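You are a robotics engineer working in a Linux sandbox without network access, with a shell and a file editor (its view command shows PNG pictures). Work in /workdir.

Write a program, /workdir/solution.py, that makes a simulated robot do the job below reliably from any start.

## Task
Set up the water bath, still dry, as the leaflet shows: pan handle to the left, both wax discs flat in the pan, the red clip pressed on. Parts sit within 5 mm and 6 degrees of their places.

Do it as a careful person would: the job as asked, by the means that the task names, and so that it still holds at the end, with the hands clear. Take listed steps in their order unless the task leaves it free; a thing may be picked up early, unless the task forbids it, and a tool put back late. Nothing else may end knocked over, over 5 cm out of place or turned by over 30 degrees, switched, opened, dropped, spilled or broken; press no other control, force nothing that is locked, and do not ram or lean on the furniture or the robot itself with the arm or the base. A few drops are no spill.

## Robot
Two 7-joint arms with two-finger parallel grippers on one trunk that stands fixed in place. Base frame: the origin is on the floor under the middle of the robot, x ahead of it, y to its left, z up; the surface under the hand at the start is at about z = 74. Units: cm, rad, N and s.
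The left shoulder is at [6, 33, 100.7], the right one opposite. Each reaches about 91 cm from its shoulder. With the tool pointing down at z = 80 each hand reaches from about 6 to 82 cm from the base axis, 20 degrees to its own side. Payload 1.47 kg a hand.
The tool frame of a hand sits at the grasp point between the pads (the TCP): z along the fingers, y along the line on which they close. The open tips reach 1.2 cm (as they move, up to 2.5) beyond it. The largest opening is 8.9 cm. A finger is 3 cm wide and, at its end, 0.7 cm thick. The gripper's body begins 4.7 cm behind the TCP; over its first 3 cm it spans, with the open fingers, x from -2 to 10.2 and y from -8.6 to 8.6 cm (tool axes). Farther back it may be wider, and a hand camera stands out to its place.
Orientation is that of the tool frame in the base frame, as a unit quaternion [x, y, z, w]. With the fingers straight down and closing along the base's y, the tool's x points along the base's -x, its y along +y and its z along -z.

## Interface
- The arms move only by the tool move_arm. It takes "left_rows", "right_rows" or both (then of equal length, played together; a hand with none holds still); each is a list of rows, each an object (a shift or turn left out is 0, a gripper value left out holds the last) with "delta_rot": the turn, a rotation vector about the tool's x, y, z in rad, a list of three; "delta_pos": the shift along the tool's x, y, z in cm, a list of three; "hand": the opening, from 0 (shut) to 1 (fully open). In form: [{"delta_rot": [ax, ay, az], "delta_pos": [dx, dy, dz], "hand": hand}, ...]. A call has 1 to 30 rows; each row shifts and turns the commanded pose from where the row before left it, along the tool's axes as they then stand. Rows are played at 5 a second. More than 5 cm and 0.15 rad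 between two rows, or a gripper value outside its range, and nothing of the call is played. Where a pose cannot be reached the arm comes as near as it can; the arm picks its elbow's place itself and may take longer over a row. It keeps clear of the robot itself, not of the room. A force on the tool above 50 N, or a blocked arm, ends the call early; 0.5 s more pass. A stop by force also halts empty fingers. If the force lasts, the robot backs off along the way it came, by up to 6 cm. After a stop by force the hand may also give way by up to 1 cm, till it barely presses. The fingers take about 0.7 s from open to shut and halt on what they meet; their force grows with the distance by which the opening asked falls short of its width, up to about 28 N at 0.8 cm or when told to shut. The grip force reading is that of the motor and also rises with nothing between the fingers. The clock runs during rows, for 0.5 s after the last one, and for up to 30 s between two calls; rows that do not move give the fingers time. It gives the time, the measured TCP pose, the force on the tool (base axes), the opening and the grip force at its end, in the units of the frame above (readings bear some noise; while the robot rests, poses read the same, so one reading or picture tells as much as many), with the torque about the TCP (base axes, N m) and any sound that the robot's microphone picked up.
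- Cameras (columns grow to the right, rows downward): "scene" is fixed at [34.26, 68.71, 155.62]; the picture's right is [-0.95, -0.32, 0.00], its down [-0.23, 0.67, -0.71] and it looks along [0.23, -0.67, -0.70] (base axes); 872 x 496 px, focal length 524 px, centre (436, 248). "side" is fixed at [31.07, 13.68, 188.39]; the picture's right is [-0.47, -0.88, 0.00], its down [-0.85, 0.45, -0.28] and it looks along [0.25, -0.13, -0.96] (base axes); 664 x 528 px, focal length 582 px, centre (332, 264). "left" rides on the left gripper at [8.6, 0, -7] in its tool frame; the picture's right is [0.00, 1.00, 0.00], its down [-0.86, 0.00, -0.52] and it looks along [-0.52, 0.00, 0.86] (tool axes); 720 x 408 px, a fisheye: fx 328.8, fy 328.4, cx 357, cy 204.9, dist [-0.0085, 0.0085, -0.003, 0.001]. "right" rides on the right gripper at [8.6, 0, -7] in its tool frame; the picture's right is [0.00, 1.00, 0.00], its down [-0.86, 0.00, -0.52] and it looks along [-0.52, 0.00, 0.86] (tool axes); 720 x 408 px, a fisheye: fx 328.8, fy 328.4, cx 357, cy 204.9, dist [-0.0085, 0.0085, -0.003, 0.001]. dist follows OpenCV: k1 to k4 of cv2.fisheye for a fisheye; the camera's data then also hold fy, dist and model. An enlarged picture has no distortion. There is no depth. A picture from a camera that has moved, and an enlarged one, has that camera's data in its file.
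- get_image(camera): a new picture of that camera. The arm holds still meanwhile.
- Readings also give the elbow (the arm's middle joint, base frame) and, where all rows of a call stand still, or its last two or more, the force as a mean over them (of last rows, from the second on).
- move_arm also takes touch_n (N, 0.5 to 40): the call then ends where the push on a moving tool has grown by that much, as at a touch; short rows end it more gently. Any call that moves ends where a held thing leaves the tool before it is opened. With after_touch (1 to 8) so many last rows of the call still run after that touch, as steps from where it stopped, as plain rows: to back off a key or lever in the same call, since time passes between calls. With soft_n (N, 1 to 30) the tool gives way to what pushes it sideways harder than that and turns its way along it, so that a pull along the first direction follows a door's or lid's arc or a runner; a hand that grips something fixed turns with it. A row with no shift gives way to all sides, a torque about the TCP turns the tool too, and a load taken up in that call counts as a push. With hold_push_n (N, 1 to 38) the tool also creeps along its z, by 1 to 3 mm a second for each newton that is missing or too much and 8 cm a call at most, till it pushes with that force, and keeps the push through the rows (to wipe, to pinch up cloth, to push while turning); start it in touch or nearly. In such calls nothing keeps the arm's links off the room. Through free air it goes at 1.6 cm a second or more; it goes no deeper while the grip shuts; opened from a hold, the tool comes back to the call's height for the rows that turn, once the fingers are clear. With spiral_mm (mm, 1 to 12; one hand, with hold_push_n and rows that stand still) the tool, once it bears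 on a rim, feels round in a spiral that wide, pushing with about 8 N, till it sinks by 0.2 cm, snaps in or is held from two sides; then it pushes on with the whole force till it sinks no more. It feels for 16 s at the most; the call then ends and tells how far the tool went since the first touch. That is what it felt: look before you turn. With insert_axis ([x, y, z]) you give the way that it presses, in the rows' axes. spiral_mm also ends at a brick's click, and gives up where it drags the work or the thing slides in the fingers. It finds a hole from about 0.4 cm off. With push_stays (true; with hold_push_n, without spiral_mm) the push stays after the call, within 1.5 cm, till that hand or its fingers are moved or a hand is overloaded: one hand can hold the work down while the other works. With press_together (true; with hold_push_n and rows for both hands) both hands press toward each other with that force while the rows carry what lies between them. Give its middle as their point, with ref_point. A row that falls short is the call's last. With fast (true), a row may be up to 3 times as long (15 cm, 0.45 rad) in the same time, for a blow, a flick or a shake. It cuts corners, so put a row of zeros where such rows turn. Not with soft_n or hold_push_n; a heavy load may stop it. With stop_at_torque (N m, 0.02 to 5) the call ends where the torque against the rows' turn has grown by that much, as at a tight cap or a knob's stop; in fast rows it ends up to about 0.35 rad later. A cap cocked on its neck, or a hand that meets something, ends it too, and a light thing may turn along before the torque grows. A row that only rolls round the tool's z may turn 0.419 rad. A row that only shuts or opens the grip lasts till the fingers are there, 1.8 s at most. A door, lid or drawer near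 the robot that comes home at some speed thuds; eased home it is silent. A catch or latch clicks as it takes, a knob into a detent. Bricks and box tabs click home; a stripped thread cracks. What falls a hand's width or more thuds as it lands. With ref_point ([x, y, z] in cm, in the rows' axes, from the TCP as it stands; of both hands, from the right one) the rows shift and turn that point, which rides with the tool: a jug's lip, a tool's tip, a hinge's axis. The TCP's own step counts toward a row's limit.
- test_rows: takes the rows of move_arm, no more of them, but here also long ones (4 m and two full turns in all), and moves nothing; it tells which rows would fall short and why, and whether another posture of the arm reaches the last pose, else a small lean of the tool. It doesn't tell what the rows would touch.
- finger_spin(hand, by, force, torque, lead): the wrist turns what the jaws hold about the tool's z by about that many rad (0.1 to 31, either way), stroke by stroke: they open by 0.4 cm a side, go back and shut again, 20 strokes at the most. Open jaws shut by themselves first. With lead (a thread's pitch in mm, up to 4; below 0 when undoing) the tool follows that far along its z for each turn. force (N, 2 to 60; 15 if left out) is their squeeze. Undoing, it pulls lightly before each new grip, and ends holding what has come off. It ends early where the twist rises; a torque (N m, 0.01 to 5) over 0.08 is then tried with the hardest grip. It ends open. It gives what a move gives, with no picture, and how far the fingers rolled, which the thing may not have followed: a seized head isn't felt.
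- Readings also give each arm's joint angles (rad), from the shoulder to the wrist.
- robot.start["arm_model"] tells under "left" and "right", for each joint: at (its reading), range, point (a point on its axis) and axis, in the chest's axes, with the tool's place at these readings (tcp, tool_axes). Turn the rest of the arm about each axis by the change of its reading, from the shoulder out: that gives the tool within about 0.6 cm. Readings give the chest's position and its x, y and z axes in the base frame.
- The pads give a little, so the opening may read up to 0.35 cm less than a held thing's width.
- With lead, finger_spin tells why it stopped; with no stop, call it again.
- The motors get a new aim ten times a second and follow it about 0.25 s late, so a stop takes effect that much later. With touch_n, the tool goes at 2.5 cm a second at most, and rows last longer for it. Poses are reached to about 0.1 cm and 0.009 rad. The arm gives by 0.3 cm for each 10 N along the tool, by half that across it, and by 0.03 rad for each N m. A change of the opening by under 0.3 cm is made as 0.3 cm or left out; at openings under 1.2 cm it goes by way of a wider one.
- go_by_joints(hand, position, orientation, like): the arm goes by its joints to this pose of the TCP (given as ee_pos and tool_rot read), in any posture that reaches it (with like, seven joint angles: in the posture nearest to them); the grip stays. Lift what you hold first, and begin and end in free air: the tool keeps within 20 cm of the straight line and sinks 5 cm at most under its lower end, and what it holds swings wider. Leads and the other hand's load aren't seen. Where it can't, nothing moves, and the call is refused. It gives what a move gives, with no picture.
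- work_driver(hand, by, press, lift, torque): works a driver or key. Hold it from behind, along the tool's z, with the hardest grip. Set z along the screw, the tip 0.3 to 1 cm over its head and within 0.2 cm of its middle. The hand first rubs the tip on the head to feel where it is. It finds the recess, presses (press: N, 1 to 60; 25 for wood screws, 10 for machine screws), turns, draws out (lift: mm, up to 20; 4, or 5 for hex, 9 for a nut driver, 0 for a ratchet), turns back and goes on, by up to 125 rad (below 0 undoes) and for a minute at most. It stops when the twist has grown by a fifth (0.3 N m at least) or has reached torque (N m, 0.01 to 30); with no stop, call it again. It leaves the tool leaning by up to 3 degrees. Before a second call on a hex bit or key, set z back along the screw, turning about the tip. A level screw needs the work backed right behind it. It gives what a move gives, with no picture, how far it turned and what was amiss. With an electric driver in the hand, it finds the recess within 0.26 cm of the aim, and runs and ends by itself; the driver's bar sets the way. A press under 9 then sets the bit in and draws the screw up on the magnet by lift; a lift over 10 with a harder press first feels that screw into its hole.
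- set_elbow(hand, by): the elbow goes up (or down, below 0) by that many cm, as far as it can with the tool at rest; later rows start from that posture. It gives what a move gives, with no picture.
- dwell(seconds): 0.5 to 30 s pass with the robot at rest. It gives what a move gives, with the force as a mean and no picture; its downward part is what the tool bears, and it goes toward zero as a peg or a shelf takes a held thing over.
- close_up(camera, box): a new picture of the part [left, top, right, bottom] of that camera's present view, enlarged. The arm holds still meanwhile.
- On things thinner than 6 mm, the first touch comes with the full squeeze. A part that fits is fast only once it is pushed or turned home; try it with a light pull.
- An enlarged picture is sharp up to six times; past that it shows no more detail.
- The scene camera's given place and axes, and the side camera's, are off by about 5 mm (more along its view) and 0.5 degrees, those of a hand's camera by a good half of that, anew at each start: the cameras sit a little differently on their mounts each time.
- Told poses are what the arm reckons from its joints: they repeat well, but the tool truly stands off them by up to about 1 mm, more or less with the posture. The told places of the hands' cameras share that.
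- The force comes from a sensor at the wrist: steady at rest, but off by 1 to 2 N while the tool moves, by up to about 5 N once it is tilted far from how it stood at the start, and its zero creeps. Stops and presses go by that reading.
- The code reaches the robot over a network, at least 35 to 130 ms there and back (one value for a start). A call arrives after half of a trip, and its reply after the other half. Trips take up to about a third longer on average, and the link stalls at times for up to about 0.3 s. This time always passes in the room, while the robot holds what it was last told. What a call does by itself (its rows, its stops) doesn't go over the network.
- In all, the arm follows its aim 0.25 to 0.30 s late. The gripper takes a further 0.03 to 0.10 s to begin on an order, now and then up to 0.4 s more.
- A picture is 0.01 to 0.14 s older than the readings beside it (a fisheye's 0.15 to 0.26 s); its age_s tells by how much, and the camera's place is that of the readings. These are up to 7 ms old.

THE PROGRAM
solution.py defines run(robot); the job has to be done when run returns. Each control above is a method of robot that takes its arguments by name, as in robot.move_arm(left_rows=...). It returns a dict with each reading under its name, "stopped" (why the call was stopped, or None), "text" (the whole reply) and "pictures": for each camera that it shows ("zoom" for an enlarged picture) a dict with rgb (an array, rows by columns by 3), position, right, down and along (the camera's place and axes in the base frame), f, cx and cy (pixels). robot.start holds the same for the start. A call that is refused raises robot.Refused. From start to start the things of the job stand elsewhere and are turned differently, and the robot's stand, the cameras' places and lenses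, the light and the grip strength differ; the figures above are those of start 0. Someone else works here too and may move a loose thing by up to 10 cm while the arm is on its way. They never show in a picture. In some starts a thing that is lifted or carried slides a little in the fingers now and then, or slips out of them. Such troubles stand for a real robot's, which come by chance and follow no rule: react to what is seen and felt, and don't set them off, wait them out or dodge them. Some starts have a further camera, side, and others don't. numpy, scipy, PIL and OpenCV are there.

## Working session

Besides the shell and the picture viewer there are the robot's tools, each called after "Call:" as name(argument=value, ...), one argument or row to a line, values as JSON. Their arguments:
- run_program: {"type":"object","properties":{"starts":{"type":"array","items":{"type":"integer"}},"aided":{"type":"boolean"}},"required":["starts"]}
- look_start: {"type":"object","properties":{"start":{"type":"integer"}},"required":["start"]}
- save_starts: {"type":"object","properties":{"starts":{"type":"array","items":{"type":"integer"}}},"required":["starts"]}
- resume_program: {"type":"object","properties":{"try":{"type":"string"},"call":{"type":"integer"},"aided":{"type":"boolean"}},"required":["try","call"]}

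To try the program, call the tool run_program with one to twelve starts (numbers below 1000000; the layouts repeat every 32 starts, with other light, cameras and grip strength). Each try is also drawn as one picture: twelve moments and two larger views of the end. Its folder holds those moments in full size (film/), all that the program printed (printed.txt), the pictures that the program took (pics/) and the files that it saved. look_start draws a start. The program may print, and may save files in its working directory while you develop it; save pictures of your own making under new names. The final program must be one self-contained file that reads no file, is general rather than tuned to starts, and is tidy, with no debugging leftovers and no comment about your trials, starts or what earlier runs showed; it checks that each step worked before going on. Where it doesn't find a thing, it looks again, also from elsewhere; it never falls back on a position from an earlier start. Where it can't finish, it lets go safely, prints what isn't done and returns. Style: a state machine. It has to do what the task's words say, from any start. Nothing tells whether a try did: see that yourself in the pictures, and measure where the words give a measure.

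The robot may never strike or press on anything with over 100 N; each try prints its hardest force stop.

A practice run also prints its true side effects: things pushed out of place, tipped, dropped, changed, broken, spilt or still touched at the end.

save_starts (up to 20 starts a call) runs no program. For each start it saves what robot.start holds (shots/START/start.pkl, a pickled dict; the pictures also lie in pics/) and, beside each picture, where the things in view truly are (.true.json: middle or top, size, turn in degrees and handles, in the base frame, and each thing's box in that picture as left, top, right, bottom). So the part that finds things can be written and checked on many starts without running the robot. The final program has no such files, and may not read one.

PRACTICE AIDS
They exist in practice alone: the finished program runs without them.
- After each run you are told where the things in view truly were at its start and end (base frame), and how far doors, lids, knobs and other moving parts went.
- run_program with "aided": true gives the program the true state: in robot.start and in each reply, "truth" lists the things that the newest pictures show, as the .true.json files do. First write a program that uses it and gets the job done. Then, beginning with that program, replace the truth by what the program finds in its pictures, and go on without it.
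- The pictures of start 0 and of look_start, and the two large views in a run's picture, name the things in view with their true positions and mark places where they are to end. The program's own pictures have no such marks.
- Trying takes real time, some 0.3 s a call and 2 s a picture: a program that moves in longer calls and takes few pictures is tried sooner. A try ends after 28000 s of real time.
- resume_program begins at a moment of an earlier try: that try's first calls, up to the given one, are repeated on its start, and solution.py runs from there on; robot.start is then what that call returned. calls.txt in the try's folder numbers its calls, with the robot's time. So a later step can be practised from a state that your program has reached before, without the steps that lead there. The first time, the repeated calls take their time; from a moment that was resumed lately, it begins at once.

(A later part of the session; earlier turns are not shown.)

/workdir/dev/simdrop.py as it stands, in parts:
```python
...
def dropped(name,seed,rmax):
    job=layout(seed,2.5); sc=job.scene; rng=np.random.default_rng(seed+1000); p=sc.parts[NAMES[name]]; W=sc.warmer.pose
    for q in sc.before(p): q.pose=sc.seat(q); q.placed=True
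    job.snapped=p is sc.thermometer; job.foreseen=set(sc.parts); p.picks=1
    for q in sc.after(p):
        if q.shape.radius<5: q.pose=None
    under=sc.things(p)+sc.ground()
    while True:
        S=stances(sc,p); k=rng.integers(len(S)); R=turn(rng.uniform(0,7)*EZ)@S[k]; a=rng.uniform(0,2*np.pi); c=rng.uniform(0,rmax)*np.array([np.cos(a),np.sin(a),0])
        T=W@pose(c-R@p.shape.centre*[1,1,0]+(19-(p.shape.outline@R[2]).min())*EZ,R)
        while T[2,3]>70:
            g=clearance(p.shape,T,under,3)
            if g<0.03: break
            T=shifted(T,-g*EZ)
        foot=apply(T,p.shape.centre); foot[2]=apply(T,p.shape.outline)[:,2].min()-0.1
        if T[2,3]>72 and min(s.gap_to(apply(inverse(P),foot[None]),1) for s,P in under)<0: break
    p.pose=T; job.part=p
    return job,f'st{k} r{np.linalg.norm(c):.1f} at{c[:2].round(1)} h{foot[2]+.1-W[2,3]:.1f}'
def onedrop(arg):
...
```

```bash
cd /workdir; cat src/90_job.py; cat dev/sim.py; cat dev/b.py; ls dev
```

```text
# ---------------------------------------------------------------------------------------------
# The job
# ---------------------------------------------------------------------------------------------

WANTED, ALLOWED = (0.25, 2.5 * DEG), (0.5, 6 * DEG)
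AWKWARD, NEAR = 3.5, 0.9
MOST_PICKS, MOST_ADJUSTMENTS, MOST_TROUBLES = 9, 3, 20


class State(Enum):
    START = auto()
    SURVEY = auto()
    CHOOSE = auto()
    CHECK = auto()
    PLAN = auto()
    PICK = auto()
    SET_DOWN = auto()
    CARRY = auto()
    ALIGN = auto()
    PLACE = auto()
    PRESS = auto()
    ADJUST = auto()
    NUDGE = auto()
    REVIEW = auto()
    RECOVER = auto()
    FINISH = auto()
    END = auto()


class Job:
    """The state machine.  Each state is a method that returns the next state."""

    def __init__(self, robot):
        self.robot, self.worker = robot, Worker(robot)
        self.scene = self.worker.scene
        self.part = self.move = self.put = None
        self.to_seat = self.snapped = self.reviewed = False
        self.foreseen = set()
        self.troubles = 0

    def run(self, state=State.START):
        while state is not State.END:
            try:
                state = getattr(self, state.name.lower())()
            except (Trouble, self.robot.Refused) as trouble:
                print(f"{state.name.lower()}: {trouble}")
                if state in (State.PICK, State.CARRY, State.ALIGN, State.PLACE):
                    self.move.pick.grasp.cost += 0.7
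                self.troubles += 1
                state = State.RECOVER if self.troubles < MOST_TROUBLES else State.FINISH

    def planner(self, part, grasps=None):
        return Planner(self.scene, self.worker.arms, part, grasps)

    def start(self):
        for arm in self.worker.arms:
            arm.go_by_joints(arm.parking)
        return State.SURVEY

    def survey(self):
        scene, first = self.scene, self.scene.warmer.pose is None
        self.worker.survey(thorough=not first)
        if scene.warmer.pose is None:
            raise Trouble("the warmer is not in sight")
        if first:
            self.worker.inspect(scene.warmer)
        return State.REVIEW

    def choose(self):
        """Put right what sits a little off.  Else take the leaflet's next part, unless a later
        one has to be moved out of a spot that will be too tight by its turn."""
        scene = self.scene
        lower, upper = scene.discs
        for self.part in scene.in_sight():
            if self.part.follows or self.part is lower or self.part.adjustments >= MOST_ADJUSTMENTS:
                continue
            if not all(scene.within(part, *WANTED) for part in (scene.discs if self.part is upper else [self.part])):
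                return State.NUDGE if self.part is upper else State.ADJUST
        waiting = [part for part in scene.parts if not part.placed]
        if not waiting:
            return State.FINISH if self.reviewed else State.REVIEW
        self.part = waiting[0]
        if self.part.pose is None:
            raise Lost(f"the {self.part.name} is not in sight")
        for later in waiting[1:]:
            if later.pose is not None and later not in self.foreseen and later.shape.radius < 5:
                self.foreseen.add(later)
                if self.planner(later).direct(AWKWARD) is None:
                    self.part = later
                    break
        return State.CHECK

    def check(self):
        """See from close by whether the part is in its seat."""
        scene, part = self.scene, self.part
        if part is scene.clip and scene.in_turn(part) and not part.picks:
            self.worker.inspect(part.base)
        self.worker.inspect(part)
        part.placed = scene.in_turn(part) and scene.seated(part)
        if part.placed and part is scene.clip and not self.snapped:
            part.placed = False
            return State.PRESS
        return State.CHOOSE if part.placed else State.PLAN

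    def plan(self):
        scene, part = self.scene, self.part
        if part.picks >= MOST_PICKS:
            return State.FINISH
        planner = self.planner(part)
        direct, detour = planner.direct(), None
        if direct is None:
            detour = planner.detour()
        elif direct.cost > AWKWARD and not part.picks:
            detour = planner.by_spot(direct.cost - 0.5)
        self.move, self.to_seat = detour or direct, detour is None
        if detour is None and not scene.in_turn(part):
            return State.CHOOSE
        if self.move is None:
            raise Trouble(f"the {part.name} cannot be grasped where it lies")
        return State.PICK

    def pick(self):
        worker, part, hold = self.worker, self.part, self.move.pick
        if not worker.approach(part, hold, hold.gap):
            return State.CHECK
        part.picks, part.adjustments, part.misses, self.reviewed = part.picks + 1, 0, [], False
        worker.grasp(part, hold)
        worker.lift(hold.standoff)
        worker.measure_grip()
        self.put = self.move.put
        return State.CARRY if self.to_seat else State.SET_DOWN

    def set_down(self):
        self.worker.set_down(self.put.place)
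        return State.CHOOSE

    def plan_put(self):
        """The hold that seats the part as it now sits in the fingers, at best turned as planned."""
        worker, part = self.worker, self.part
        planner = Planner(self.scene, [worker.arm], part, [worker.grip])
        for site in planner.seat_sites([part.nearest_alike(self.scene.seat(part), self.put.place)]) + planner.seats:
            if site.hold(0):
                return site.hold(0)
        raise Trouble(f"the {part.name} sits badly in the fingers")

    def carry(self):
        """Bring the part over its seat, till the camera sees it there."""
        worker, part = self.worker, self.part
        self.put = self.plan_put()
        worker.travel(worker.arm, shifted(self.put.tool, part.hover * EZ))
        for _ in range(4):
            worker.measure_grip()
            worker.glance(part.base)
            self.put = self.plan_put()
            above = shifted(self.put.tool, part.hover * EZ)
            distance, angle = separation(worker.arm.aim, above)
            if distance < 1.0 and angle < 8 * DEG:
                worker.arm.follow([above], step=0.5, turn_step=0.05)
            else:
                worker.travel(worker.arm, above)
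            if distance < 0.3 and angle < 2 * DEG:
                return State.ALIGN if part.follows else State.PLACE
        raise Trouble(f"the {part.name} does not stay put in the fingers")

    def align(self):
        """Line a close-fitting part up with its base, as the other hand's camera sees them."""
        worker = self.worker
        for _ in range(3):
            worker.watch()
            self.put = self.plan_put()
            above = shifted(self.put.tool, self.part.hover * EZ)
            distance, angle = separation(worker.arm.aim, above)
            if distance > 2.0 or angle > 15 * DEG:
                return State.CARRY
            worker.arm.follow([above], step=0.5, turn_step=0.05)
            if distance < 0.5 and angle < 3 * DEG:
                return State.PLACE
        raise Trouble(f"the {self.part.name} does not stay put in the fingers")

    def place(self):
        """Lower the part onto its seat, and let go."""
        worker, part = self.worker, self.part
        if not (part.follows or part.falls[0]):
            worker.lower(self.put, -NEAR)
            worker.measure_grip()
            self.put = self.plan_put()
        seat = self.scene.seat(part)
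        worker.lower(self.put, 0 if self.put.place[2, 3] > seat[2, 3] + 0.1 else 0.5)
        worker.release(self.put)
        part.pose = shifted(part.pose, (seat[2, 3] - part.pose[2, 3]) * EZ)
        if not part.placed:
            return State.CHECK
        for rider in self.scene.parts:
            if rider.rests_on(part):
                rider.pose = part.pose @ inverse(self.move.pick.place) @ rider.pose
        return State.REVIEW

    def press(self):
        """Press the clip home with the shut fingertips."""
        worker, clip = self.worker, self.part
        clip.pose = pose(clip.pose[:3, 3], clip.base.pose[:3, :3])
        hold = self.planner(clip, CLIP_TOUCHES).hold_in_place()
        if hold is None:
            raise Trouble("the clip cannot be reached to press it")
        self.snapped, self.reviewed = worker.touch(hold) and worker.push_home(), False
        worker.leave(hold)
        if not self.snapped:
            hold.grasp.cost += 1.0
            raise Trouble("the clip did not snap on")
        worker.travel(hold.arm, hold.arm.aim, FULL_GAP)
        clip.placed = True
        return State.REVIEW

    def adjust(self):
        """Lift a seated part a little, with all that it carries, to place it better."""
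        worker, part = self.worker, self.part
        hold = self.planner(part).hold_in_place()
        part.adjustments += 1 if hold else MOST_ADJUSTMENTS
        if hold is None:
            return State.CHOOSE
        self.move, self.put, self.reviewed = Move(hold, hold), hold, False
        hold.grasp.cost += 0.3
        if not worker.approach(part, hold, hold.gap):
            return State.REVIEW
        worker.grasp(part, hold)
        worker.lift(NEAR * EZ)
        return State.PLACE

    def nudge(self):
        """Slide the wax discs with the shut fingertips: under a light push the upper one slides
        on the lower one, and under a firm push both go together."""
        worker, (lower, upper) = self.worker, self.scene.discs
        hold = self.planner(upper, DISC_TOUCHES).hold_in_place()
        low, high = [(self.scene.seat(disc) - disc.pose)[:3, 3] * [1, 1, 0] for disc in (lower, upper)]
        alone = np.linalg.norm(high - low) > WANTED[0] and upper.adjustments % 2 == 0
        shift, push, discs = (high - low, 1.0, [upper]) if alone else ((high + low) / 2, 5.0, [lower, upper])
        upper.adjustments += 1 if hold else MOST_ADJUSTMENTS
        if hold is None or np.linalg.norm(shift) < 0.15:
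            return State.CHOOSE
        self.reviewed = False
        if worker.touch(hold):
            start = worker.arm.aim
            worker.arm.move([start] * 4 + [shifted(start, 1.15 * shift)], step=0.4, hold_push_n=push)
            for disc in discs:
                disc.pose = shifted(disc.pose, shift)
        worker.leave(hold)
        return State.CHECK

    def review(self):
        """Look over what has been built."""
        for part in self.scene.in_sight():
            part.placed = False
            self.worker.inspect(part)
            part.placed = self.scene.seated(part)
        self.reviewed = True
        return State.CHOOSE

    def recover(self):
        self.worker.free_hand()
        self.foreseen.clear()
        return State.SURVEY

    def finish(self):
        """Leave both hands empty and clear, and tell what is not done."""
        worker, scene = self.worker, self.scene
        with suppress(Trouble, self.robot.Refused):
            worker.free_hand()
        with suppress(Trouble, self.robot.Refused):
            if worker.held:
                worker.let_go()
            worker.park()
        faults = [f"the {part.name} is not {'within its tolerance' if part.placed else 'in place'}"
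                  for part in scene.parts if not (part.placed and scene.within(part, *ALLOWED))]
        print("Not done: " + "; ".join(faults) if faults else "The water bath is set up.")
        return State.END


def run(robot):
    Job(robot).run()
# planner-only simulation on synthetic layouts:  sim.py first last
import os; os.environ['OMP_NUM_THREADS']=os.environ['OPENBLAS_NUM_THREADS']='1'
import sys,time,glob,traceback; sys.path.insert(0,'/workdir/dev')
from off import *
import lib
cv2.setNumThreads(1)
BASES=[sorted(glob.glob(d+'/s*_CHOOSE.pkl'))[0] for d in ['runs/030_start0','runs/030_start3','runs/036_start1','runs/036_start2','runs/036_start4','runs/036_start6','runs/036_start7','runs/036_start8']]
def setr(a,T,gap=None):
    q=a.chain.solve([T],[a.joints])[0][0]; q[2]*=0.5
    a.reading=dict(a.reading,**{a.side+'_ee_pos':T[:3,3],a.side+'_tool_rot':Rotation.from_matrix(T[:3,:3]).as_quat(),a.side+'_joint angles':q}); a.aim=T
    if gap is not None: a.reading[a.side+'_finger_gap']=gap
def move(a,targets,step=0,turn_step=0,gap=None,**o):
    for T in targets: setr(a,T,gap)
Arm.move=move; Arm.set_gap=lambda a,g:setr(a,a.aim,g); Arm.squeeze=lambda a,w:(setr(a,a.aim,w),True)[1]
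Arm.rest=Arm.raise_elbow=lambda a:None
def gbj(a,T): setr(a,T); a.reading[a.side+'_joint angles']=a.chain.solve([T])[0][0]
Arm.go_by_joints=gbj; Arm.look=lambda a,p=None:None
Part.fit=lambda s,starts,*a,**k:Fit(starts[0],1.0,100,[1.0]); Part.settled=lambda s,f,*a:f
Worker.glance=lambda s,p:0.0
def mg(s): s.held.pose=s.arm.tool@inverse(s.grip.tool)
Worker.measure_grip=mg; Worker.push_home=lambda s:True; Worker.survey=lambda s,thorough:None
def ft(s,target,way,slow=.8):
    if s.held:
        T=target@inverse(s.grip.tool); target=shifted(target,(s.scene.board_level-apply(T,s.held.shape.outline)[:,2].min())*EZ)
    s.arm.move([target]); return slow>1
Worker.feel_towards=ft
def low(s,hold,beyond): s.arm.move([shifted(hold.tool,max(-beyond,0)*EZ)])
Worker.lower=low
def layout(seed,tight=0.6):
    rng=np.random.default_rng(seed); job=load_job(BASES[seed%len(BASES)]); sc=job.scene; W=sc.warmer.pose
    small=[sc.thermometer,sc.clip,*sc.discs]
    for p in small: p.pose=None
    for p in [sc.pot,sc.trivet,sc.collar,sc.pan]+small:
        old=p.pose
        while True:
            R=turn(rng.uniform(0,7)*EZ)@p.looks.stances[0]
            if p in small: a=rng.uniform(0,2*np.pi); c=rng.uniform(13.5,21)*np.array([np.cos(a),np.sin(a),0])
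            else: c=apply(inverse(W)@old,p.shape.centre)*[1,1,0]+rng.uniform(-3,3,3)*[1,1,0]
            T=W@pose(c-R@p.shape.centre*[1,1,0]-(p.shape.outline@R[2]).min()*EZ,R)
            if -17<c[1]<14.5 and clearance(p.shape,T,sc.things(p),2)>(tight if p in small else 1.5): p.pose=T; break
    return job
def one(seed):
    job=layout(seed); sc=job.scene; W=inverse(sc.warmer.pose); log=[]; t=time.time(); state=State.CHOOSE; first={p:apply(W@p.pose,p.shape.centre) for p in sc.parts}
    job.robot=NS(Refused=ZeroDivisionError)
    while state not in(State.END,State.FINISH):
        try:
            new=getattr(job,state.name.lower())()
            if state is State.PLAN and new is State.PICK and (not job.to_seat or job.move.cost>3): log.append(f"{'' if job.to_seat else 'via '}{job.part.name[:5]}:{job.move.cost:.1f}")
            state=new
        except Trouble as e:
            log.append(f'!! {state.name} {job.part.name} {e} @{first[job.part][:2].round(1)}'); pickle.dump(dict(snap(job),state=state.name,start=job.worker.arms[0].robot.start),open(f'tmp/sim{seed}.pkl','wb')); break
        except Exception: log.append(traceback.format_exc()[-400:]); break
    else: job.worker.park()
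    return f'{seed} {time.time()-t:.0f}s '+' '.join(log)
if __name__=='__main__':
    from multiprocessing import Pool
    seeds=range(int(sys.argv[1]),int(sys.argv[2])) if len(sys.argv)==3 else [int(x) for x in sys.argv[1].split(',')]
    with Pool(os.cpu_count(),maxtasksperchild=1) as P:
        for l in P.imap_unordered(one,seeds): print(l,flush=True)
# usage: b.py "{opts}" [extra files]   |  b.py final
import sys; sys.path.insert(0,'/workdir/dev')
from tools import load
s=load()
if sys.argv[1:]!=['final']:
    s+=open('/workdir/dev/h.py').read().replace('__OPT__',sys.argv[1] if len(sys.argv)>1 else '{}')
    for f in sys.argv[2:]: s+='\n'+open(f).read()
open('/workdir/solution.py','w').write(s); compile(s,'solution.py','exec')
b.py
ba.py
ba0.py
ba1.py
base.py
build.py
clipstat.py
ed.py
h.py
lib.py
models0.py
mont.py
off.py
ortho.py
ov.py
rec.py
s.py
sim.py
simdrop.py
t1.py
t10.py
t11.py
t12.py
t13.py
t2.py
t3.py
t4.py
t5.py
t6.py
t7.py
t8.py
t9.py
tools.py
x1.py
x2.py
x3.py
x_survey.py
```

```bash
cd /workdir; cat dev/h.py dev/off.py dev/s.py dev/ov.py dev/ed.py; ls runs | tail -30; du -sh runs tmp; df -h /workdir
```

```text
# ---- development harness
import pickle,time as _t,os,traceback
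np.set_printoptions(precision=2,suppress=True,linewidth=170)
OPT=__OPT__
_log=open('dev.txt','w'); _jl=open('joints.txt','w')
def D(*a): print(*a,file=_log,flush=True)
def vec(T): return np.r_[T[:3,3],rotvec(T[:3,:3])/DEG]
class Rec:
    def __init__(s,r): s._r=r; s.start=r.start; s.Refused=r.Refused; s.n=0; s.clock=0; s.truth=None; s.views=[]
    def __getattr__(s,n):
        f=getattr(s._r,n)
        def g(**k):
            r=f(**k); s.n+=1; s.clock=r.get('clock',s.clock)
            if r.get('truth'): s.truth=r['truth']
            if n in('move_arm','go_by_joints'):
                side='left' if 'left_rows' in k or k.get('hand')=='left' else 'right'; print(s.n,side,*r[side+'_ee_pos'],*r[side+'_tool_rot'],*r[side+'_joint angles'],*r[side+'_elbow'],r[side+'_finger_gap'],*r[side+'_contact_force'],file=_jl,flush=True)
            snd=[l for l in r['text'].split('\n') if l.startswith('heard')]
            if r.get('stopped') or snd:
                side='left' if 'left_rows' in k else 'right'
                D(f'   #{s.n} {n} stop:',(r.get('stopped') or '').replace('the force on the tool changed by as much as was asked; the commanded pose now lies on the row\'s line, as far along as the tool got','touch'),snd,np.array(r.get(side+'_contact_force',[])))
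            return r
        return g
_fit=fit_shape; FITS=[]
def fit_shape(shape,start,views,others=(),*a,**k):
    f=_fit(shape,start,views,others,*a,**k); FITS.append((shape,start,views,others,f)); del FITS[:-40]; return f
def overlay(v,shape,T,others,out=420):
    px=project_edges(shape.edges[visible_edges(shape,T,v,others)],T,v)[1]; k=out/max(v.size)
    im=np.clip(cv2.resize(v.rgb,None,fx=k,fy=k,interpolation=cv2.INTER_AREA)*1.3,0,255).astype(np.uint8)
    for u in (px+.5)*k-.5: cv2.circle(im,(int(u[0]*16),int(u[1]*16)),12,(0,255,0),-1,cv2.LINE_AA,4)
    c=np.zeros((out,out,3),np.uint8); c[:im.shape[0],:im.shape[1]]=im[:out,:out]; return c[:,:,::-1]
def traced(cls,name):
    f=getattr(cls,name)
    def g(self,*a,**k):
        global DEPTH
        if not DEPTH: FITS.clear()
        DEPTH+=1; part=a[0] if a and name!='measure_grip' else self.held; before=part.pose; grip=self.grip
        try: return f(self,*a,**k)
        finally:
            DEPTH-=1; mine=[x for x in FITS if x[0] is part.shape]; n=ROBOT.n
            if mine:
                sh,st,vs,oth,ft=min(mine,key=lambda x:separation(x[4].pose,part.pose)[0]) if part.pose is not before else max(mine,key=lambda x:x[4].score)
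                ch=vec(inverse(grip.tool)@self.grip.tool) if name=='measure_grip' else np.r_[part.pose[:3,3]-before[:3,3],rotvec(part.pose[:3,:3]@before[:3,:3].T)/DEG]
                D(f'  #{n} {name} {part.name}',round(float(ft.score),2),np.array(ft.scores),ft.count,'d',ch,'at',part.pose[:3,3],f'tilt {tilt(ft.pose)/DEG:.1f} hd {heading(part.pose)/DEG:.1f}')
                cv2.imwrite(f'v{n:03d}_{name[:4]}_{part.name[:5].strip()}.jpg',np.hstack([overlay(v,sh,ft.pose,oth) for v in vs]))
                if OPT.get('views'): pickle.dump(dict(part=part.name,start=st,pose=ft.pose,views=[dict(rgb=v.rgb,f=v.f,cx=v.centre[0]+.5,cy=v.centre[1]+.5,camera=v.camera,tool=v.covers[0][1]) for v in vs],gap=self.arm.gap,scene=snap(JOB)),open(f'v{n:03d}_{name[:4]}_{part.name[:5].strip()}.pkl','wb'))
    setattr(cls,name,g)
DEPTH=0
_mv=Arm.move
def move(a,targets,*x,**k):
    r=_mv(a,targets,*x,**k)
    if not r: print('   miss',a.tool[:3,3]-a.aim[:3,3],rotvec(a.tool[:3,:3]@a.aim[:3,:3].T)/DEG,file=_jl,flush=True)
    return r
Arm.move=move
for _n in('inspect','glance','measure_grip'): traced(Worker,_n)
_w=Worker.watch
def watch(self):
    FITS.clear(); part=self.held; b0=part.base.pose; p0=self.arm.tool@inverse(self.grip.tool)
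    try: return _w(self)
    finally:
        ims=[]
        for p,T0_ in((part,p0),(part.base,b0)):
            mine=[x for x in FITS if x[0] is p.shape]
            if mine:
                sh,st,vs,oth,ft=min(mine,key=lambda x:separation(x[4].pose,p.pose)[0])
                D(f'  #{ROBOT.n} watch {p.name}',round(float(ft.score),2),np.array(ft.scores),ft.count,'d',np.r_[ft.pose[:3,3]-T0_[:3,3],rotvec(ft.pose[:3,:3]@T0_[:3,:3].T)/DEG],f'spread {ft.spread:.3f}',[v.eye.round(0) for v in vs] if p is part else '')
                ims.append(np.hstack([overlay(v,sh,ft.pose,oth) for v in vs]))
        if ims:
            cv2.imwrite(f'v{ROBOT.n:03d}_watch_{part.name[:5].strip()}.jpg',np.vstack(ims))
            if OPT.get('views'): pickle.dump(dict(part=part.name,start=p0,base=b0,hand=self.arm.tool,hgap=self.arm.gap,views=[dict(rgb=v.rgb,f=v.f,cx=v.centre[0]+.5,cy=v.centre[1]+.5,camera=v.camera,tool=v.covers[0][1]) for v in vs],gap=FULL_GAP,scene=snap(JOB)),open(f'v{ROBOT.n:03d}_watch.pkl','wb'))
Worker.watch=watch
_fp=Worker.find_parts
def find_parts(self,views):
    before=snap(JOB); r=_fp(self,views)
    if not r: pickle.dump(dict(views=[dict(rgb=v.rgb,f=v.f,cx=v.centre[0]+.5,cy=v.centre[1]+.5,camera=v.camera,tool=v.covers[0][1]) for v in views],gap=FULL_GAP,scene=before,start=START),open(f'survey{ROBOT.n:03d}.pkl','wb'))
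    return r
Worker.find_parts=find_parts
def snap(job):
    w,sc=job.worker,job.scene; allp=[sc.warmer]+sc.parts
    ix=lambda p:None if p is None else allp.index(p)
    H=lambda h:h and (h.arm.side,h.grasp.tool,h.grasp.width,h.place,h.gap,h.standoff,h.cost)
    return dict(parts=[(p.pose,p.placed) for p in allp],leaf=sc.leaflet and (sc.leaflet[0] is LEAFLET,sc.leaflet[1]),part=ix(job.part),held=ix(w.held),grip=w.grip and (w.grip.tool,w.grip.width),
      arm=w.arm and w.arm.side,arms=[(a.aim,a.camera_error,a.calibrated) for a in w.arms],move=job.move and (H(job.move.pick),H(job.move.put)),put=H(job.put),to_seat=job.to_seat,snapped=job.snapped,foreseen=[ix(p) for p in job.foreseen])
def restore(job,d):
    w,sc=job.worker,job.scene; allp=[sc.warmer]+sc.parts; A={a.side:a for a in w.arms}
    P=lambda i:None if i is None else allp[i]
    H=lambda h:h and Hold(A[h[0]],Grasp(h[1],h[2]),*h[3:])
    for p,(T,pl) in zip(allp,d['parts']): p.pose,p.placed=T,pl
    sc.leaflet=d['leaf'] and (LEAFLET if d['leaf'][0] else LEAFLET_ROOM,d['leaf'][1]); job.part=P(d['part']); w.held=P(d['held']); w.grip=d['grip'] and Grasp(*d['grip'])
    w.arm=A.get(d['arm']); job.move=d['move'] and Move(*map(H,d['move'])); job.put=H(d['put']); job.to_seat=d['to_seat']; job.snapped=d.get('snapped',False); job.foreseen={P(i) for i in d['foreseen']}
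    for a,x in zip(w.arms,d['arms']): a.aim,a.camera_error,a.calibrated=x
def hdesc(h): return f"{h.arm.side[0]} w{h.grasp.width} g{h.gap:.1f} c{h.cost:.1f} sl{angle_between(h.tool[:3,2],-EZ)/DEG:.0f} at{h.tool[:3,3]} cam{np.arctan2(h.tool[1,0],h.tool[0,0])/DEG:.0f}"
def staged(state):
    f=getattr(Job,state.name.lower())
    def g(self):
        pickle.dump(dict(snap(self),state=state.name,start=START),open(f's{ROBOT.n:03d}_{state.name}.pkl','wb'))
        D(f'#{ROBOT.n} t{ROBOT.clock:.0f} w{_t.time()-T0:.0f} cpu{_t.process_time():.0f} {state.name} {self.part.name if self.part else ""}')
        if OPT.get('until')==(state.name,self.part and self.part.name): return State.END
        try: r=f(self)
        except Exception as e: D('  !!',repr(e),[(a.joints,a.aim[:3,3]) for a in self.worker.arms if a is self.worker.arm]); raise
        if state is State.PLAN and self.move: D('  plan',self.to_seat,round(self.move.cost,1),hdesc(self.move.pick),'->',hdesc(self.move.put))
        if state is State.SURVEY: D('  leaf',self.scene.leaflet[0] is LEAFLET,'cal',[(a.calibrated,vec(a.camera_error)) for a in self.worker.arms],[p.name for p in self.scene.parts if p.pose is None])
        if state is State.CHECK and r is not State.PLAN: D('  err',(inverse(self.scene.seat(self.part))@self.part.pose)[:3,3],np.array(self.part.errors(self.scene.seat(self.part)))/[1,DEG])
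        if state is State.FINISH: D('  * FINAL',*[f"{p.name[:3]}:{p.errors(self.scene.seat(p))[0]:.2f}/{p.errors(self.scene.seat(p))[1]/DEG:.1f}" if p.placed else p.name[:3]+':NO' for p in self.scene.parts])
        return r
    setattr(Job,state.name.lower(),g)
def run(robot):
    global ROBOT,JOB,START,T0
    T0=_t.time(); ROBOT=Rec(robot); state=State.START
    d=OPT.get('resume') and pickle.load(open(OPT['resume'],'rb'))
    START=d['start'] if d else dict({k:v for k,v in robot.start.items() if k not in('pictures','truth')},pictures={s:dict(robot.start['pictures'][s],rgb=np.zeros(robot.start['pictures'][s]['rgb'].shape[:2]+(0,))) for s in('left','right')})
    ROBOT.start=START; JOB=Job(ROBOT)
    if d:
        ROBOT.n=int(os.path.basename(OPT['resume'])[1:].split('_')[0]); restore(JOB,d); state=State[OPT.get('state',d['state'])]
        r=robot.start if 'left_ee_pos' in robot.start else ROBOT.dwell(seconds=.5)
        for a in JOB.worker.arms: a.reading=r
    globals().update(OPT.get('set',{}))
    for s in State:
        if s is not State.END: staged(s)
    if 'setup' in globals(): setup(JOB)
    try: (experiment(JOB) if 'experiment' in globals() else JOB.run(state))
    except Exception: D(traceback.format_exc()); print(traceback.format_exc()[-600:])
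    D(f'end #{ROBOT.n} t{ROBOT.clock:.0f} w{_t.time()-T0:.0f}')
from lib import *
from types import SimpleNamespace as NS
_h=open('/workdir/dev/h.py').read()
exec(_h[_h.index('def snap'):_h.index('def staged')])
def load_job(f):
    d=pickle.load(open(f,'rb')); job=Job(NS(start=d['start'],Refused=Exception)); restore(job,d)
    for a in job.worker.arms:
        q=a.chain.solve([a.aim])[0][0]
        a.reading=dict(a.reading,**{a.side+'_ee_pos':a.aim[:3,3],a.side+'_tool_rot':Rotation.from_matrix(a.aim[:3,:3]).as_quat(),a.side+'_joint angles':q})
    return job
def load_views(f):
    d=pickle.load(open(f,'rb'))
    d['V']=[View(v,v['camera'],[(fingers_shape(d['gap']),v['tool'])]) for v in d['views']]
    return d
# short digest of dev.txt:  s.py RUN [RUN..]
import sys,glob,re
for pat in sys.argv[1:]:
  for f in sorted(glob.glob(f'/workdir/runs/{pat}*/dev.txt'),key=lambda f:int(re.search(r'start(\d+)',f)[1])):
    out=[]; name=''
    for l in open(f):
        l=l.rstrip()
        if l.startswith('#'):
            w=l.split(); name=' '.join(w[5:])[:5].strip()
            if w[4] in('RECOVER','ADJUST','NUDGE'): out.append(f'{w[0]}{w[4][:3]}')
        elif l.startswith('  err'):
            v=re.findall(r'\[([^\]]*)\]',l)[1].split(); out.append(f'{name}:{float(v[0]):.2f}/{float(v[1]):.1f}')
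        elif l.startswith('  plan False'): out.append(f'via({name})')
        elif l.startswith('  !!'): out.append('!!'+l[5:].split(' [(')[0][:110])
        elif l.startswith('  leaf'):
            if 'leaf False' in l or 'False_' in l or not l.endswith('[]'): out.append('SURVEY?'+l[:13]+l[l.rindex('['):])
        elif l.startswith('  *'): out.append(l[3:])
        elif l.startswith('end'): out.append(l)
        elif 'Traceback' in l: out.append('CRASH')
    print(f.split('/')[-2],' '.join(out))
# ov.py RUNDIR STATE.pkl n1 n2 ... : overlay the whole believed scene on run pictures
import sys; sys.path.insert(0,'/workdir/dev')
from off import *
from PIL import Image
d=sys.argv[1]; job=load_job(d+'/'+sys.argv[2]); ims=[]
for n in sys.argv[3:]:
    j=json.load(open(f'{d}/pics/{int(n):03d}_zoom.json')); j['rgb']=np.array(Image.open(f'{d}/pics/{int(n):03d}_zoom.png').convert('RGB'))
    T=told(j); arm=min(job.worker.arms,key=lambda a:0)
    v=View(j,T); th=job.scene.things()
    px=[]
    for sh,P in th:
        i=visible_edges(sh,P,v,[t for t in th if t[1] is not P or t[0] is not sh]); px.append(project_edges(sh.edges[i],P,v)[1])
    im=np.clip(v.rgb*1.3,0,255).astype(np.uint8).copy()
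    for u in np.vstack(px): cv2.circle(im,(int(u[0]*16),int(u[1]*16)),20,(0,255,0),-1,cv2.LINE_AA,4)
    ims.append((f'{n} {T[:3,3].round(0)}',im))
mont(ims,'/workdir/tmp/ov.png',cols=3,sz=520)
import os
os.chdir('/workdir')
def sub(f,a,b):
    import glob
    f=glob.glob(f'src/{f}*.py')[0] if f.isdigit() else f
    s=open(f).read(); assert s.count(a)==1,(f,a,s.count(a)); open(f,'w').write(s.replace(a,b))
029_start5
030_start0
030_start1
030_start2
030_start3
031_start3
032_start3
033_start3
034_start1
035_start3
036_start1
036_start2
036_start4
036_start6
036_start7
036_start8
037_start2
038_start6
039_start10
039_start11
039_start12
039_start13
039_start14
039_start15
039_start16
039_start17
039_start18
039_start19
039_start20
039_start9
5.3G	runs
51M	tmp
Filesystem      Size  Used Avail Use% Mounted on
/dev/vda        252G  6.8G   75G   9% /
```

```bash
cd /workdir; cat > tmp/dbg1.py <<'E'
import sys; sys.path.insert(0,'/workdir/dev')
import faulthandler; faulthandler.dump_traceback_later(40,exit=True)
from simdrop import *
t=time.time()
job,d=dropped('clip',0,22); print(d,time.time()-t,flush=True)
print(onedrop(('clip',0,22)))
E
timeout 100 python3 tmp/dbg1.py 2>&1 | tail -30
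```

```text
Timeout (0:00:40)!
Thread 0x00007f345d8b0780 (most recent call first):
  File "<string>", line 309 in clearance
  File "/workdir/dev/sim.py", line 40 in layout
  File "/workdir/dev/simdrop.py", line 12 in dropped
  File "/workdir/tmp/dbg1.py", line 5 in <module>
```

```bash
cd /workdir; sed -i 's/clearance(p.shape,T,sc.things(p),2)>(tight/clearance(p.shape,T,sc.things(p),4)>(tight/' dev/sim.py; sed -i 's/job=layout(seed,2.5)/job=layout(seed,1.5)/' dev/simdrop.py; timeout 500 python3 dev/simdrop.py clip 0 40 22
```

```text
clip 1 4s st3 r13.9 at[ 4.2 13.2] h0.0 !! PLAN the clip cannot be grasped where it lies
clip 2 4s st5 r20.4 at[-16.7  11.7] h0.0 via1.1 0.1 !! Traceback (most recent call last):
  File "/workdir/dev/simdrop.py", line 34, in onedrop
    new=getattr(job,state.name.lower())()
  File "<string>", line 2193, in align
  File "<string>", line 1875, in watch
AttributeError: 'NoneType' object has no attribute 'eye'

clip 0 12s st1 r4.5 at[-4.4  0.8] h16.3 via1.9 via1.9 0.0 !! Traceback (most recent call last):
  File "/workdir/dev/simdrop.py", line 34, in onedrop
    new=getattr(job,state.name.lower())()
  File "<string>", line 2193, in align
  File "<string>", line 1875, in watch
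AttributeError: 'NoneType' object has no attribute 'eye'

clip 3 8s st2 r21.3 at[16.5 13.5] h0.0 via3.3 via2.7 2.2 !! Traceback (most recent call last):
  File "/workdir/dev/simdrop.py", line 34, in onedrop
    new=getattr(job,state.name.lower())()
  File "<string>", line 2193, in align
  File "<string>", line 1875, in watch
AttributeError: 'NoneType' object has no attribute 'eye'

clip 5 3s st2 r14.0 at[-3.3 13.7] h-0.0 !! PLAN the clip cannot be grasped where it lies
clip 6 2s st0 r19.0 at[-18.9   1.3] h-0.0 0.8 !! Traceback (most recent call last):
  File "/workdir/dev/simdrop.py", line 34, in onedrop
    new=getattr(job,state.name.lower())()
  File "<string>", line 2193, in align
  File "<string>", line 1875, in watch
AttributeError: 'NoneType' object has no attribute 'eye'

clip 4 10s st4 r14.1 at[  6.4 -12.6] h-0.0 via1.0 via1.8 0.3 !! Traceback (most recent call last):
  File "/workdir/dev/simdrop.py", line 34, in onedrop
    new=getattr(job,state.name.lower())()
  File "<string>", line 2193, in align
  File "<string>", line 1875, in watch
AttributeError: 'NoneType' object has no attribute 'eye'

clip 7 1s st0 r4.3 at[-2.7 -3.4] h16.2 0.2 !! Traceback (most recent call last):
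  File "/workdir/dev/simdrop.py", line 34, in onedrop
    new=getattr(job,state.name.lower())()
  File "<string>", line 2193, in align
  File "<string>", line 1875, in watch
AttributeError: 'NoneType' object has no attribute 'eye'

clip 8 2s st0 r18.6 at[-16.3   9. ] h-0.0 2.9 !! Traceback (most recent call last):
  File "/workdir/dev/simdrop.py", line 34, in onedrop
    new=getattr(job,state.name.lower())()
  File "<string>", line 2193, in align
  File "<string>", line 1875, in watch
AttributeError: 'NoneType' object has no attribute 'eye'

clip 9 3s st4 r6.2 at[5.9 1.9] h12.1 !! PLAN the clip cannot be grasped where it lies
clip 10 4s st4 r21.6 at[ 18.8 -10.7] h-0.0 via1.9 0.1 !! Traceback (most recent call last):
  File "/workdir/dev/simdrop.py", line 34, in onedrop
    new=getattr(job,state.name.lower())()
  File "<string>", line 2193, in align
  File "<string>", line 1875, in watch
AttributeError: 'NoneType' object has no attribute 'eye'

clip 11 3s st1 r1.8 at[0.4 1.8] h11.4 !! PLAN the clip cannot be grasped where it lies
clip 13 4s st4 r11.5 at[ 0.8 11.5] h-0.0 !! PLAN the clip cannot be grasped where it lies
clip 12 8s st4 r18.9 at[ 1.4 18.9] h-1.3 via4.2 via2.6 0.3 !! Traceback (most recent call last):
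  File "/workdir/dev/simdrop.py", line 34, in onedrop
    new=getattr(job,state.name.lower())()
  File "<string>", line 2193, in align
  File "<string>", line 1875, in watch
AttributeError: 'NoneType' object has no attribute 'eye'

clip 15 4s st4 r15.8 at[14.8 -5.6] h-0.0 via2.1 0.2 !! Traceback (most recent call last):
  File "/workdir/dev/simdrop.py", line 34, in onedrop
    new=getattr(job,state.name.lower())()
  File "<string>", line 2193, in align
  File "<string>", line 1875, in watch
AttributeError: 'NoneType' object has no attribute 'eye'

clip 14 7s st3 r21.8 at[ 17.5 -13.1] h0.0 via2.1 via2.0 0.0 !! Traceback (most recent call last):
  File "/workdir/dev/simdrop.py", line 34, in onedrop
    new=getattr(job,state.name.lower())()
  File "<string>", line 2193, in align
  File "<string>", line 1875, in watch
AttributeError: 'NoneType' object has no attribute 'eye'

clip 17 2s st5 r13.2 at[13.  -2.3] h0.0 2.7 !! Traceback (most recent call last):
  File "/workdir/dev/simdrop.py", line 34, in onedrop
    new=getattr(job,state.name.lower())()
  File "<string>", line 2193, in align
  File "<string>", line 1875, in watch
AttributeError: 'NoneType' object has no attribute 'eye'

clip 18 2s st5 r17.9 at[ 12.4 -12.9] h-0.0 0.2 !! Traceback (most recent call last):
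  File "/workdir/dev/simdrop.py", line 34, in onedrop
    new=getattr(job,state.name.lower())()
  File "<string>", line 2193, in align
  File "<string>", line 1875, in watch
AttributeError: 'NoneType' object has no attribute 'eye'

clip 19 8s st2 r18.2 at[-17.8   3.8] h0.0 via1.6 via3.3 1.0 !! Traceback (most recent call last):
  File "/workdir/dev/simdrop.py", line 34, in onedrop
    new=getattr(job,state.name.lower())()
  File "<string>", line 2193, in align
  File "<string>", line 1875, in watch
AttributeError: 'NoneType' object has no attribute 'eye'

clip 16 15s st3 r12.8 at[-7.7 10.1] h-0.0 via3.0 via2.1 via1.9 0.0 !! Traceback (most recent call last):
  File "/workdir/dev/simdrop.py", line 34, in onedrop
    new=getattr(job,state.name.lower())()
  File "<string>", line 2193, in align
  File "<string>", line 1875, in watch
AttributeError: 'NoneType' object has no attribute 'eye'

clip 20 4s st3 r10.8 at[-9.9  4.3] h0.0 !! PLAN the clip cannot be grasped where it lies
clip 22 2s st5 r14.2 at[-12.   -7.6] h-0.0 1.2 !! Traceback (most recent call last):
  File "/workdir/dev/simdrop.py", line 34, in onedrop
    new=getattr(job,state.name.lower())()
  File "<string>", line 2193, in align
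  File "<string>", line 1875, in watch
AttributeError: 'NoneType' object has no attribute 'eye'

clip 21 8s st2 r15.5 at[14.8 -4.5] h0.0 via3.0 via1.8 0.5 !! Traceback (most recent call last):
  File "/workdir/dev/simdrop.py", line 34, in onedrop
    new=getattr(job,state.name.lower())()
  File "<string>", line 2193, in align
  File "<string>", line 1875, in watch
AttributeError: 'NoneType' object has no attribute 'eye'

clip 23 5s st1 r16.4 at[13.9 -8.8] h-0.0 via2.1 0.3 !! Traceback (most recent call last):
  File "/workdir/dev/simdrop.py", line 34, in onedrop
    new=getattr(job,state.name.lower())()
  File "<string>", line 2193, in align
  File "<string>", line 1875, in watch
AttributeError: 'NoneType' object has no attribute 'eye'

clip 25 9s st4 r14.3 at[ -8.9 -11.2] h-0.0 via1.0 via2.0 0.7 !! Traceback (most recent call last):
  File "/workdir/dev/simdrop.py", line 34, in onedrop
    new=getattr(job,state.name.lower())()
  File "<string>", line 2193, in align
  File "<string>", line 1875, in watch
AttributeError: 'NoneType' object has no attribute 'eye'

clip 24 16s st3 r19.5 at[-13.4  14.2] h-0.0 via2.9 via2.1 via1.9 0.0 !! Traceback (most recent call last):
  File "/workdir/dev/simdrop.py", line 34, in onedrop
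    new=getattr(job,state.name.lower())()
  File "<string>", line 2193, in align
  File "<string>", line 1875, in watch
AttributeError: 'NoneType' object has no attribute 'eye'

clip 27 3s st3 r0.3 at[-0.2 -0.1] h11.3 !! PLAN the clip cannot be grasped where it lies
clip 26 13s st3 r0.8 at[0.3 0.7] h11.3 via1.9 via2.2 via3.4 0.1 !! Traceback (most recent call last):
  File "/workdir/dev/simdrop.py", line 34, in onedrop
    new=getattr(job,state.name.lower())()
  File "<string>", line 2193, in align
  File "<string>", line 1875, in watch
AttributeError: 'NoneType' object has no attribute 'eye'

clip 29 2s st5 r11.8 at[-11.8   0.7] h16.3 0.7 !! Traceback (most recent call last):
  File "/workdir/dev/simdrop.py", line 34, in onedrop
    new=getattr(job,state.name.lower())()
  File "<string>", line 2193, in align
  File "<string>", line 1875, in watch
AttributeError: 'NoneType' object has no attribute 'eye'

clip 28 9s st4 r21.7 at[-21.4   3.5] h0.0 via1.0 via1.8 0.3 !! Traceback (most recent call last):
  File "/workdir/dev/simdrop.py", line 34, in onedrop
    new=getattr(job,state.name.lower())()
  File "<string>", line 2193, in align
  File "<string>", line 1875, in watch
AttributeError: 'NoneType' object has no attribute 'eye'

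clip 31 2s st5 r14.9 at[ -7.8 -12.7] h0.0 0.2 !! Traceback (most recent call last):
  File "/workdir/dev/simdrop.py", line 34, in onedrop
    new=getattr(job,state.name.lower())()
  File "<string>", line 2193, in align
  File "<string>", line 1875, in watch
AttributeError: 'NoneType' object has no attribute 'eye'

clip 32 4s st5 r0.8 at[-0.5  0.6] h11.3 !! PLAN the clip cannot be grasped where it lies
clip 30 10s st2 r12.7 at[  4.9 -11.7] h0.0 via1.5 via2.0 0.0 !! Traceback (most recent call last):
  File "/workdir/dev/simdrop.py", line 34, in onedrop
    new=getattr(job,state.name.lower())()
  File "<string>", line 2193, in align
  File "<string>", line 1875, in watch
AttributeError: 'NoneType' object has no attribute 'eye'

clip 34 12s st3 r20.3 at[17.9  9.5] h0.0 via2.0 via2.1 via2.9 0.1 !! Traceback (most recent call last):
  File "/workdir/dev/simdrop.py", line 34, in onedrop
    new=getattr(job,state.name.lower())()
  File "<string>", line 2193, in align
  File "<string>", line 1875, in watch
AttributeError: 'NoneType' object has no attribute 'eye'

clip 33 14s st3 r13.8 at[12.1 -6.6] h0.0 via1.0 via3.6 via2.1 0.2 !! Traceback (most recent call last):
  File "/workdir/dev/simdrop.py", line 34, in onedrop
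    new=getattr(job,state.name.lower())()
  File "<string>", line 2193, in align
  File "<string>", line 1875, in watch
AttributeError: 'NoneType' object has no attribute 'eye'

clip 35 5s st1 r20.8 at[  5.1 -20.1] h-1.3 via4.6 1.0 !! Traceback (most recent call last):
  File "/workdir/dev/simdrop.py", line 34, in onedrop
    new=getattr(job,state.name.lower())()
  File "<string>", line 2193, in align
  File "<string>", line 1875, in watch
AttributeError: 'NoneType' object has no attribute 'eye'

clip 36 10s st2 r0.9 at[-0.9  0. ] h11.3 via2.4 via2.0 0.2 !! Traceback (most recent call last):
  File "/workdir/dev/simdrop.py", line 34, in onedrop
    new=getattr(job,state.name.lower())()
  File "<string>", line 2193, in align
  File "<string>", line 1875, in watch
AttributeError: 'NoneType' object has no attribute 'eye'

clip 37 9s st1 r19.8 at[  0.7 -19.8] h-1.3 via3.3 via1.8 0.5 !! Traceback (most recent call last):
  File "/workdir/dev/simdrop.py", line 34, in onedrop
    new=getattr(job,state.name.lower())()
  File "<string>", line 2193, in align
  File "<string>", line 1875, in watch
AttributeError: 'NoneType' object has no attribute 'eye'

clip 38 5s st1 r16.5 at[-11.8 -11.5] h-0.0 via2.4 0.0 !! Traceback (most recent call last):
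  File "/workdir/dev/simdrop.py", line 34, in onedrop
    new=getattr(job,state.name.lower())()
  File "<string>", line 2193, in align
  File "<string>", line 1875, in watch
AttributeError: 'NoneType' object has no attribute 'eye'

clip 39 17s st3 r16.8 at[-15.8  -5.6] h0.0 via1.4 via2.2 via2.0 0.2 !! Traceback (most recent call last):
  File "/workdir/dev/simdrop.py", line 34, in onedrop
    new=getattr(job,state.name.lower())()
  File "<string>", line 2193, in align
  File "<string>", line 1875, in watch
AttributeError: 'NoneType' object has no attribute 'eye'
```

```bash
cd /workdir; sed -i 's/Arm.look=lambda a,p=None:None/Arm.look=lambda a,p=None:NS(eye=(a.tool@CAMERA_MOUNT)[:3,3])/' dev/sim.py; sed -i "s/traceback.format_exc()\[-400:\]/traceback.format_exc()[-120:].replace('\\\\n',' ')/" dev/sim.py dev/simdrop.py; python3 dev/s.py 039 | cut -c1-900
```

```text
039_start9 via(lower) via(therm) pot:0.11/3.1 #128ADJ trive:0.17/0.1 !!Trouble('the right arm stopped in row 6 (right hand): the held thing left the tool; the commanded pose is now  #205REC colla:0.14/0.2 pan:0.16/0.3 lower:0.12/0.0 upper:0.75/0.0 #385NUD upper:0.26/0.0 #399NUD upper:0.17/0.0 !!Trouble('the right arm stopped in row 6 (right hand): the held thing left the tool; the commanded pose is now  #441REC #503ADJ #503ADJ #540NUD upper:0.05/0.0 !!Trouble('the clip cannot be grasped where it lies') #564REC !!Trouble('the clip cannot be grasped where it lies') #612REC !!Trouble('the clip cannot be grasped where it lies') #660REC !!Trouble('the clip cannot be grasped where it lies') #709REC !!Trouble('the clip cannot be grasped where it lies')  FINAL pot:0.35/0.2 tri:0.13/0.1 col:0.72/0.4 pan:0.11/0.0 low:0.25/0.3 upp:0.06/0.0 cli:NO the:NO end #759 t1510 w1366
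039_start10 pot:0.17/0.8 trive:0.09/0.1 colla:0.12/0.2 pan:0.12/0.1 lower:0.21/0.0 upper:0.62/0.0 #263NUD upper:0.19/0.0 clip:0.09/0.5 therm:0.16/0.0  FINAL pot:0.17/0.8 tri:0.11/0.1 col:0.16/0.3 pan:0.13/2.0 low:0.20/0.0 upp:0.20/0.0 cli:0.15/0.4 the:0.15/0.0 end #453 t823 w852
039_start11 via(upper) via(clip) via(therm) pot:0.16/0.6 trive:0.11/0.3 !!Trouble('the right arm stopped in row 6 (right hand): the held thing left the tool; the commanded pose is now  #197REC colla:0.09/0.5 pan:0.07/0.5 lower:0.08/0.0 upper:0.09/0.0 clip:0.15/2.7 therm:0.20/0.0  FINAL pot:0.21/0.6 tri:0.07/0.3 col:0.03/0.5 pan:0.16/0.5 low:0.09/0.0 upp:0.16/0.0 cli:0.15/0.3 the:0.22/1.6 end #569 t980 w1023
039_start12 via(lower) pot:0.07/0.3 trive:0.13/0.5 colla:0.09/0.4 !!Lost('the pan is not where it was') #189REC via(pan) pan:0.10/0.3 lower:0.04/0.0 upper:0.38/0.0 #357NUD upper:0.32/0.0 #371NUD upper:0.14/0.0 clip:0.08/2.4 via(therm) therm:0.29/0.0  FINAL pot:0.09/0.3 tri:0.15/0.5 col:0.07/0.5 pan:0.23/0.6 low:0.25/0.0 upp:0.20/0.0 cli:0.25/0.6 the:0.27/0.0 end #577 t1060 w1081
039_start13 via(upper) via(therm) pot:0.13/0.1 trive:0.12/0.1 colla:0.28/0.2 #196ADJ pan:0.18/1.0 lower:0.89/0.0 upper:0.15/0.0 #332NUD !!Trouble('the right hand finds no free way') #333REC #373NUD !!Trouble('the right hand finds no free way') #374REC #413NUD clip:0.13/3.8 therm:0.32/0.0 #597ADJ  FINAL pot:0.17/0.1 tri:0.12/0.1 col:0.07/0.1 pan:0.11/0.1 low:0.94/0.4 upp:0.20/0.0 cli:0.35/1.7 the:0.40/0.4 end #643 t1150 w1138
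039_start14 via(lower) via(clip) pot:0.12/0.5 trive:0.12/0.0 colla:0.22/0.2 pan:0.17/0.2 lower:0.23/0.0 upper:0.84/0.0 #304NUD upper:0.18/0.0 #319NUD upper:0.05/0.0 clip:0.09/1.5 therm:0.23/1.1 #511ADJ  FINAL pot:0.19/0.5 tri:0.13/0.0 col:0.21/0.3 pan:0.10/0.1 low:0.14/0.1 upp:0.09/0.0 cli:0.25/1.3 the:0.28/1.1 end #554 t993 w1010
039_start15 via(upper) via(therm) pot:0.09/0.3 trive:0.08/0.4 colla:0.11/0.2 pan:0.10/0.1 lower:0.21/0.0 upper:0.39/0.0 #307NUD upper:0.27/0.0 #320NUD upper:0.11/0.0 clip:0.15/2.2 !!Trouble('the left hand cannot look at the thermometer') #457REC !!Trouble('the left hand cannot look at the thermometer') #537REC therm:0.03/0.0  FINAL pot:0.09/0.3 tri:0.09/0.4 col:0.13/0.0 pan:0.09/0.6 low:0.14/0.0 upp:0.19/0.0 cli:0.09/0.1 the:0.05/0.0 end #670 t1252 w1195
039_start16 via(therm) !!Trouble('there is no place to set the thermometer down') #54REC !!Trouble('there is no place to set the thermometer down') #56REC !!Trouble('there is no place to set the thermometer down') #58REC !!Trouble('there is no place to set the thermometer down') #60REC !!Trouble('there is no place to set the thermometer down') #62REC !!Trouble('there is no place to set the thermometer down') #64REC !!Trouble('there is no place to set the thermometer down')  FINAL pot:NO tri:NO col:NO pan:NO low:NO upp:NO cli:NO the:NO end #73 t156 w248
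039_start17 via(upper) via(therm) pot:0.14/0.2 trive:0.09/0.3 colla:0.26/0.1 #198ADJ pan:0.12/0.7 lower:0.14/0.0 upper:0.14/0.0 clip:0.21/4.0 therm:0.35/0.0  FINAL pot:0.12/0.2 tri:0.09/0.3 col:0.23/0.3 pan:0.16/1.7 low:0.16/0.0 upp:0.21/0.0 cli:0.33/1.3 the:0.31/0.0 end #507 t926 w944
039_start18 via(therm) pot:0.15/0.0 trive:0.15/0.1 !!Trouble('the right arm stopped in row 6 (right hand): the held thing left the tool; the commanded pose is now  #151REC colla:0.14/0.4 pan:0.11/0.6 lower:0.10/0.0 upper:0.64/0.0 #329NUD upper:0.09/0.0 !!Trouble('the right arm stopped in row 6 (right hand): the held thing left the tool; the commanded pose is now  #362REC !!Trouble('the right arm stopped in row 4 (right hand): the held thing left the tool; the commanded pose is now  #424REC !!Lost('the clip is not where it was') #474REC !!Lost('the clip is not where it was') #523REC via(clip) !!Trouble('the left arm stopped in row 3 (left hand): the held thing left the tool; the commanded pose is now th #585REC !!Trouble('the clip cannot be grasped where it lies')  FINAL pot:0.25/0.0 tri:0.12/0.3 col:0.16/0.4 pan:0.09/0.5 low:0.11/0.0 upp:0.10/0.0 cli:NO the:NO end #634 t1233 w1127
039_start19 via(upper) via(clip) via(therm) !!Lost('the fingers met something on their way to the thermometer') #93REC via(therm) pot:0.17/0.1 trive:0.09/0.2 !!Trouble('the right arm stopped in row 7 (right hand): the held thing left the tool; the commanded pose is now  #232REC colla:0.20/0.2 !!Trouble('the right arm stopped in row 8 (right hand): the held thing left the tool; the commanded pose is now  #317REC !!Trouble('the right hand finds no free way') #319REC !!Trouble('the right hand finds no free way') #320REC !!Trouble('the right hand finds no free way') #321REC !!Trouble('the right hand finds no free way')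  FINAL pot:0.20/0.0 tri:0.05/0.0 col:0.20/0.2 pan:NO low:NO upp:NO cli:NO the:NO end #323 t591 w611
039_start20 via(therm) pot:0.12/0.1 trive:0.09/0.1 !!Lost('the collar is not where it was') #146REC colla:0.15/0.2 pan:0.05/0.1 lower:0.15/0.0 upper:0.55/0.0 #329NUD upper:0.26/0.0 #342NUD upper:0.16/0.0 !!Trouble('the clip catches on its way down') #457REC clip:0.04/3.2 therm:0.31/0.0 #670ADJ  FINAL pot:0.19/0.1 tri:0.14/0.1 col:0.17/0.2 pan:0.06/0.1 low:0.14/0.1 upp:0.22/0.0 cli:0.36/0.8 the:0.33/0.1 end #713 t1276 w1318
```

```bash
cd /workdir; for p in therm upper; do timeout 280 python3 dev/simdrop.py $p 0 30 22 > tmp/drop_$p.txt; grep -c . tmp/drop_$p.txt; grep '!!' tmp/drop_$p.txt | cut -c1-170; done
```

```text
30
30
upper 1 2s st4 r13.9 at[ 4.2 13.2] h0.0 !! PLAN the upper wax disc cannot be grasped where it lies
upper 5 1s st3 r14.0 at[-3.3 13.7] h-0.0 !! PLAN the upper wax disc cannot be grasped where it lies
upper 9 1s st1 r0.3 at[-0.1  0.2] h9.7 !! CHOOSE the clip is not in sight
upper 11 1s st2 r0.7 at[-0.7 -0.1] h9.7 !! CHOOSE the clip is not in sight
upper 12 2s st5 r18.9 at[ 1.4 18.9] h-1.3 !! PLAN the upper wax disc cannot be grasped where it lies
upper 13 2s st5 r11.5 at[ 0.8 11.5] h-0.0 !! PLAN the upper wax disc cannot be grasped where it lies
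upper 16 2s st4 r12.8 at[-7.7 10.1] h-0.0 !! PLAN the upper wax disc cannot be grasped where it lies
upper 26 2s st4 r0.8 at[0.3 0.7] h9.7 !! CHOOSE the clip is not in sight
upper 27 1s st4 r0.3 at[-0.2 -0.1] h9.7 !! CHOOSE the clip is not in sight
```

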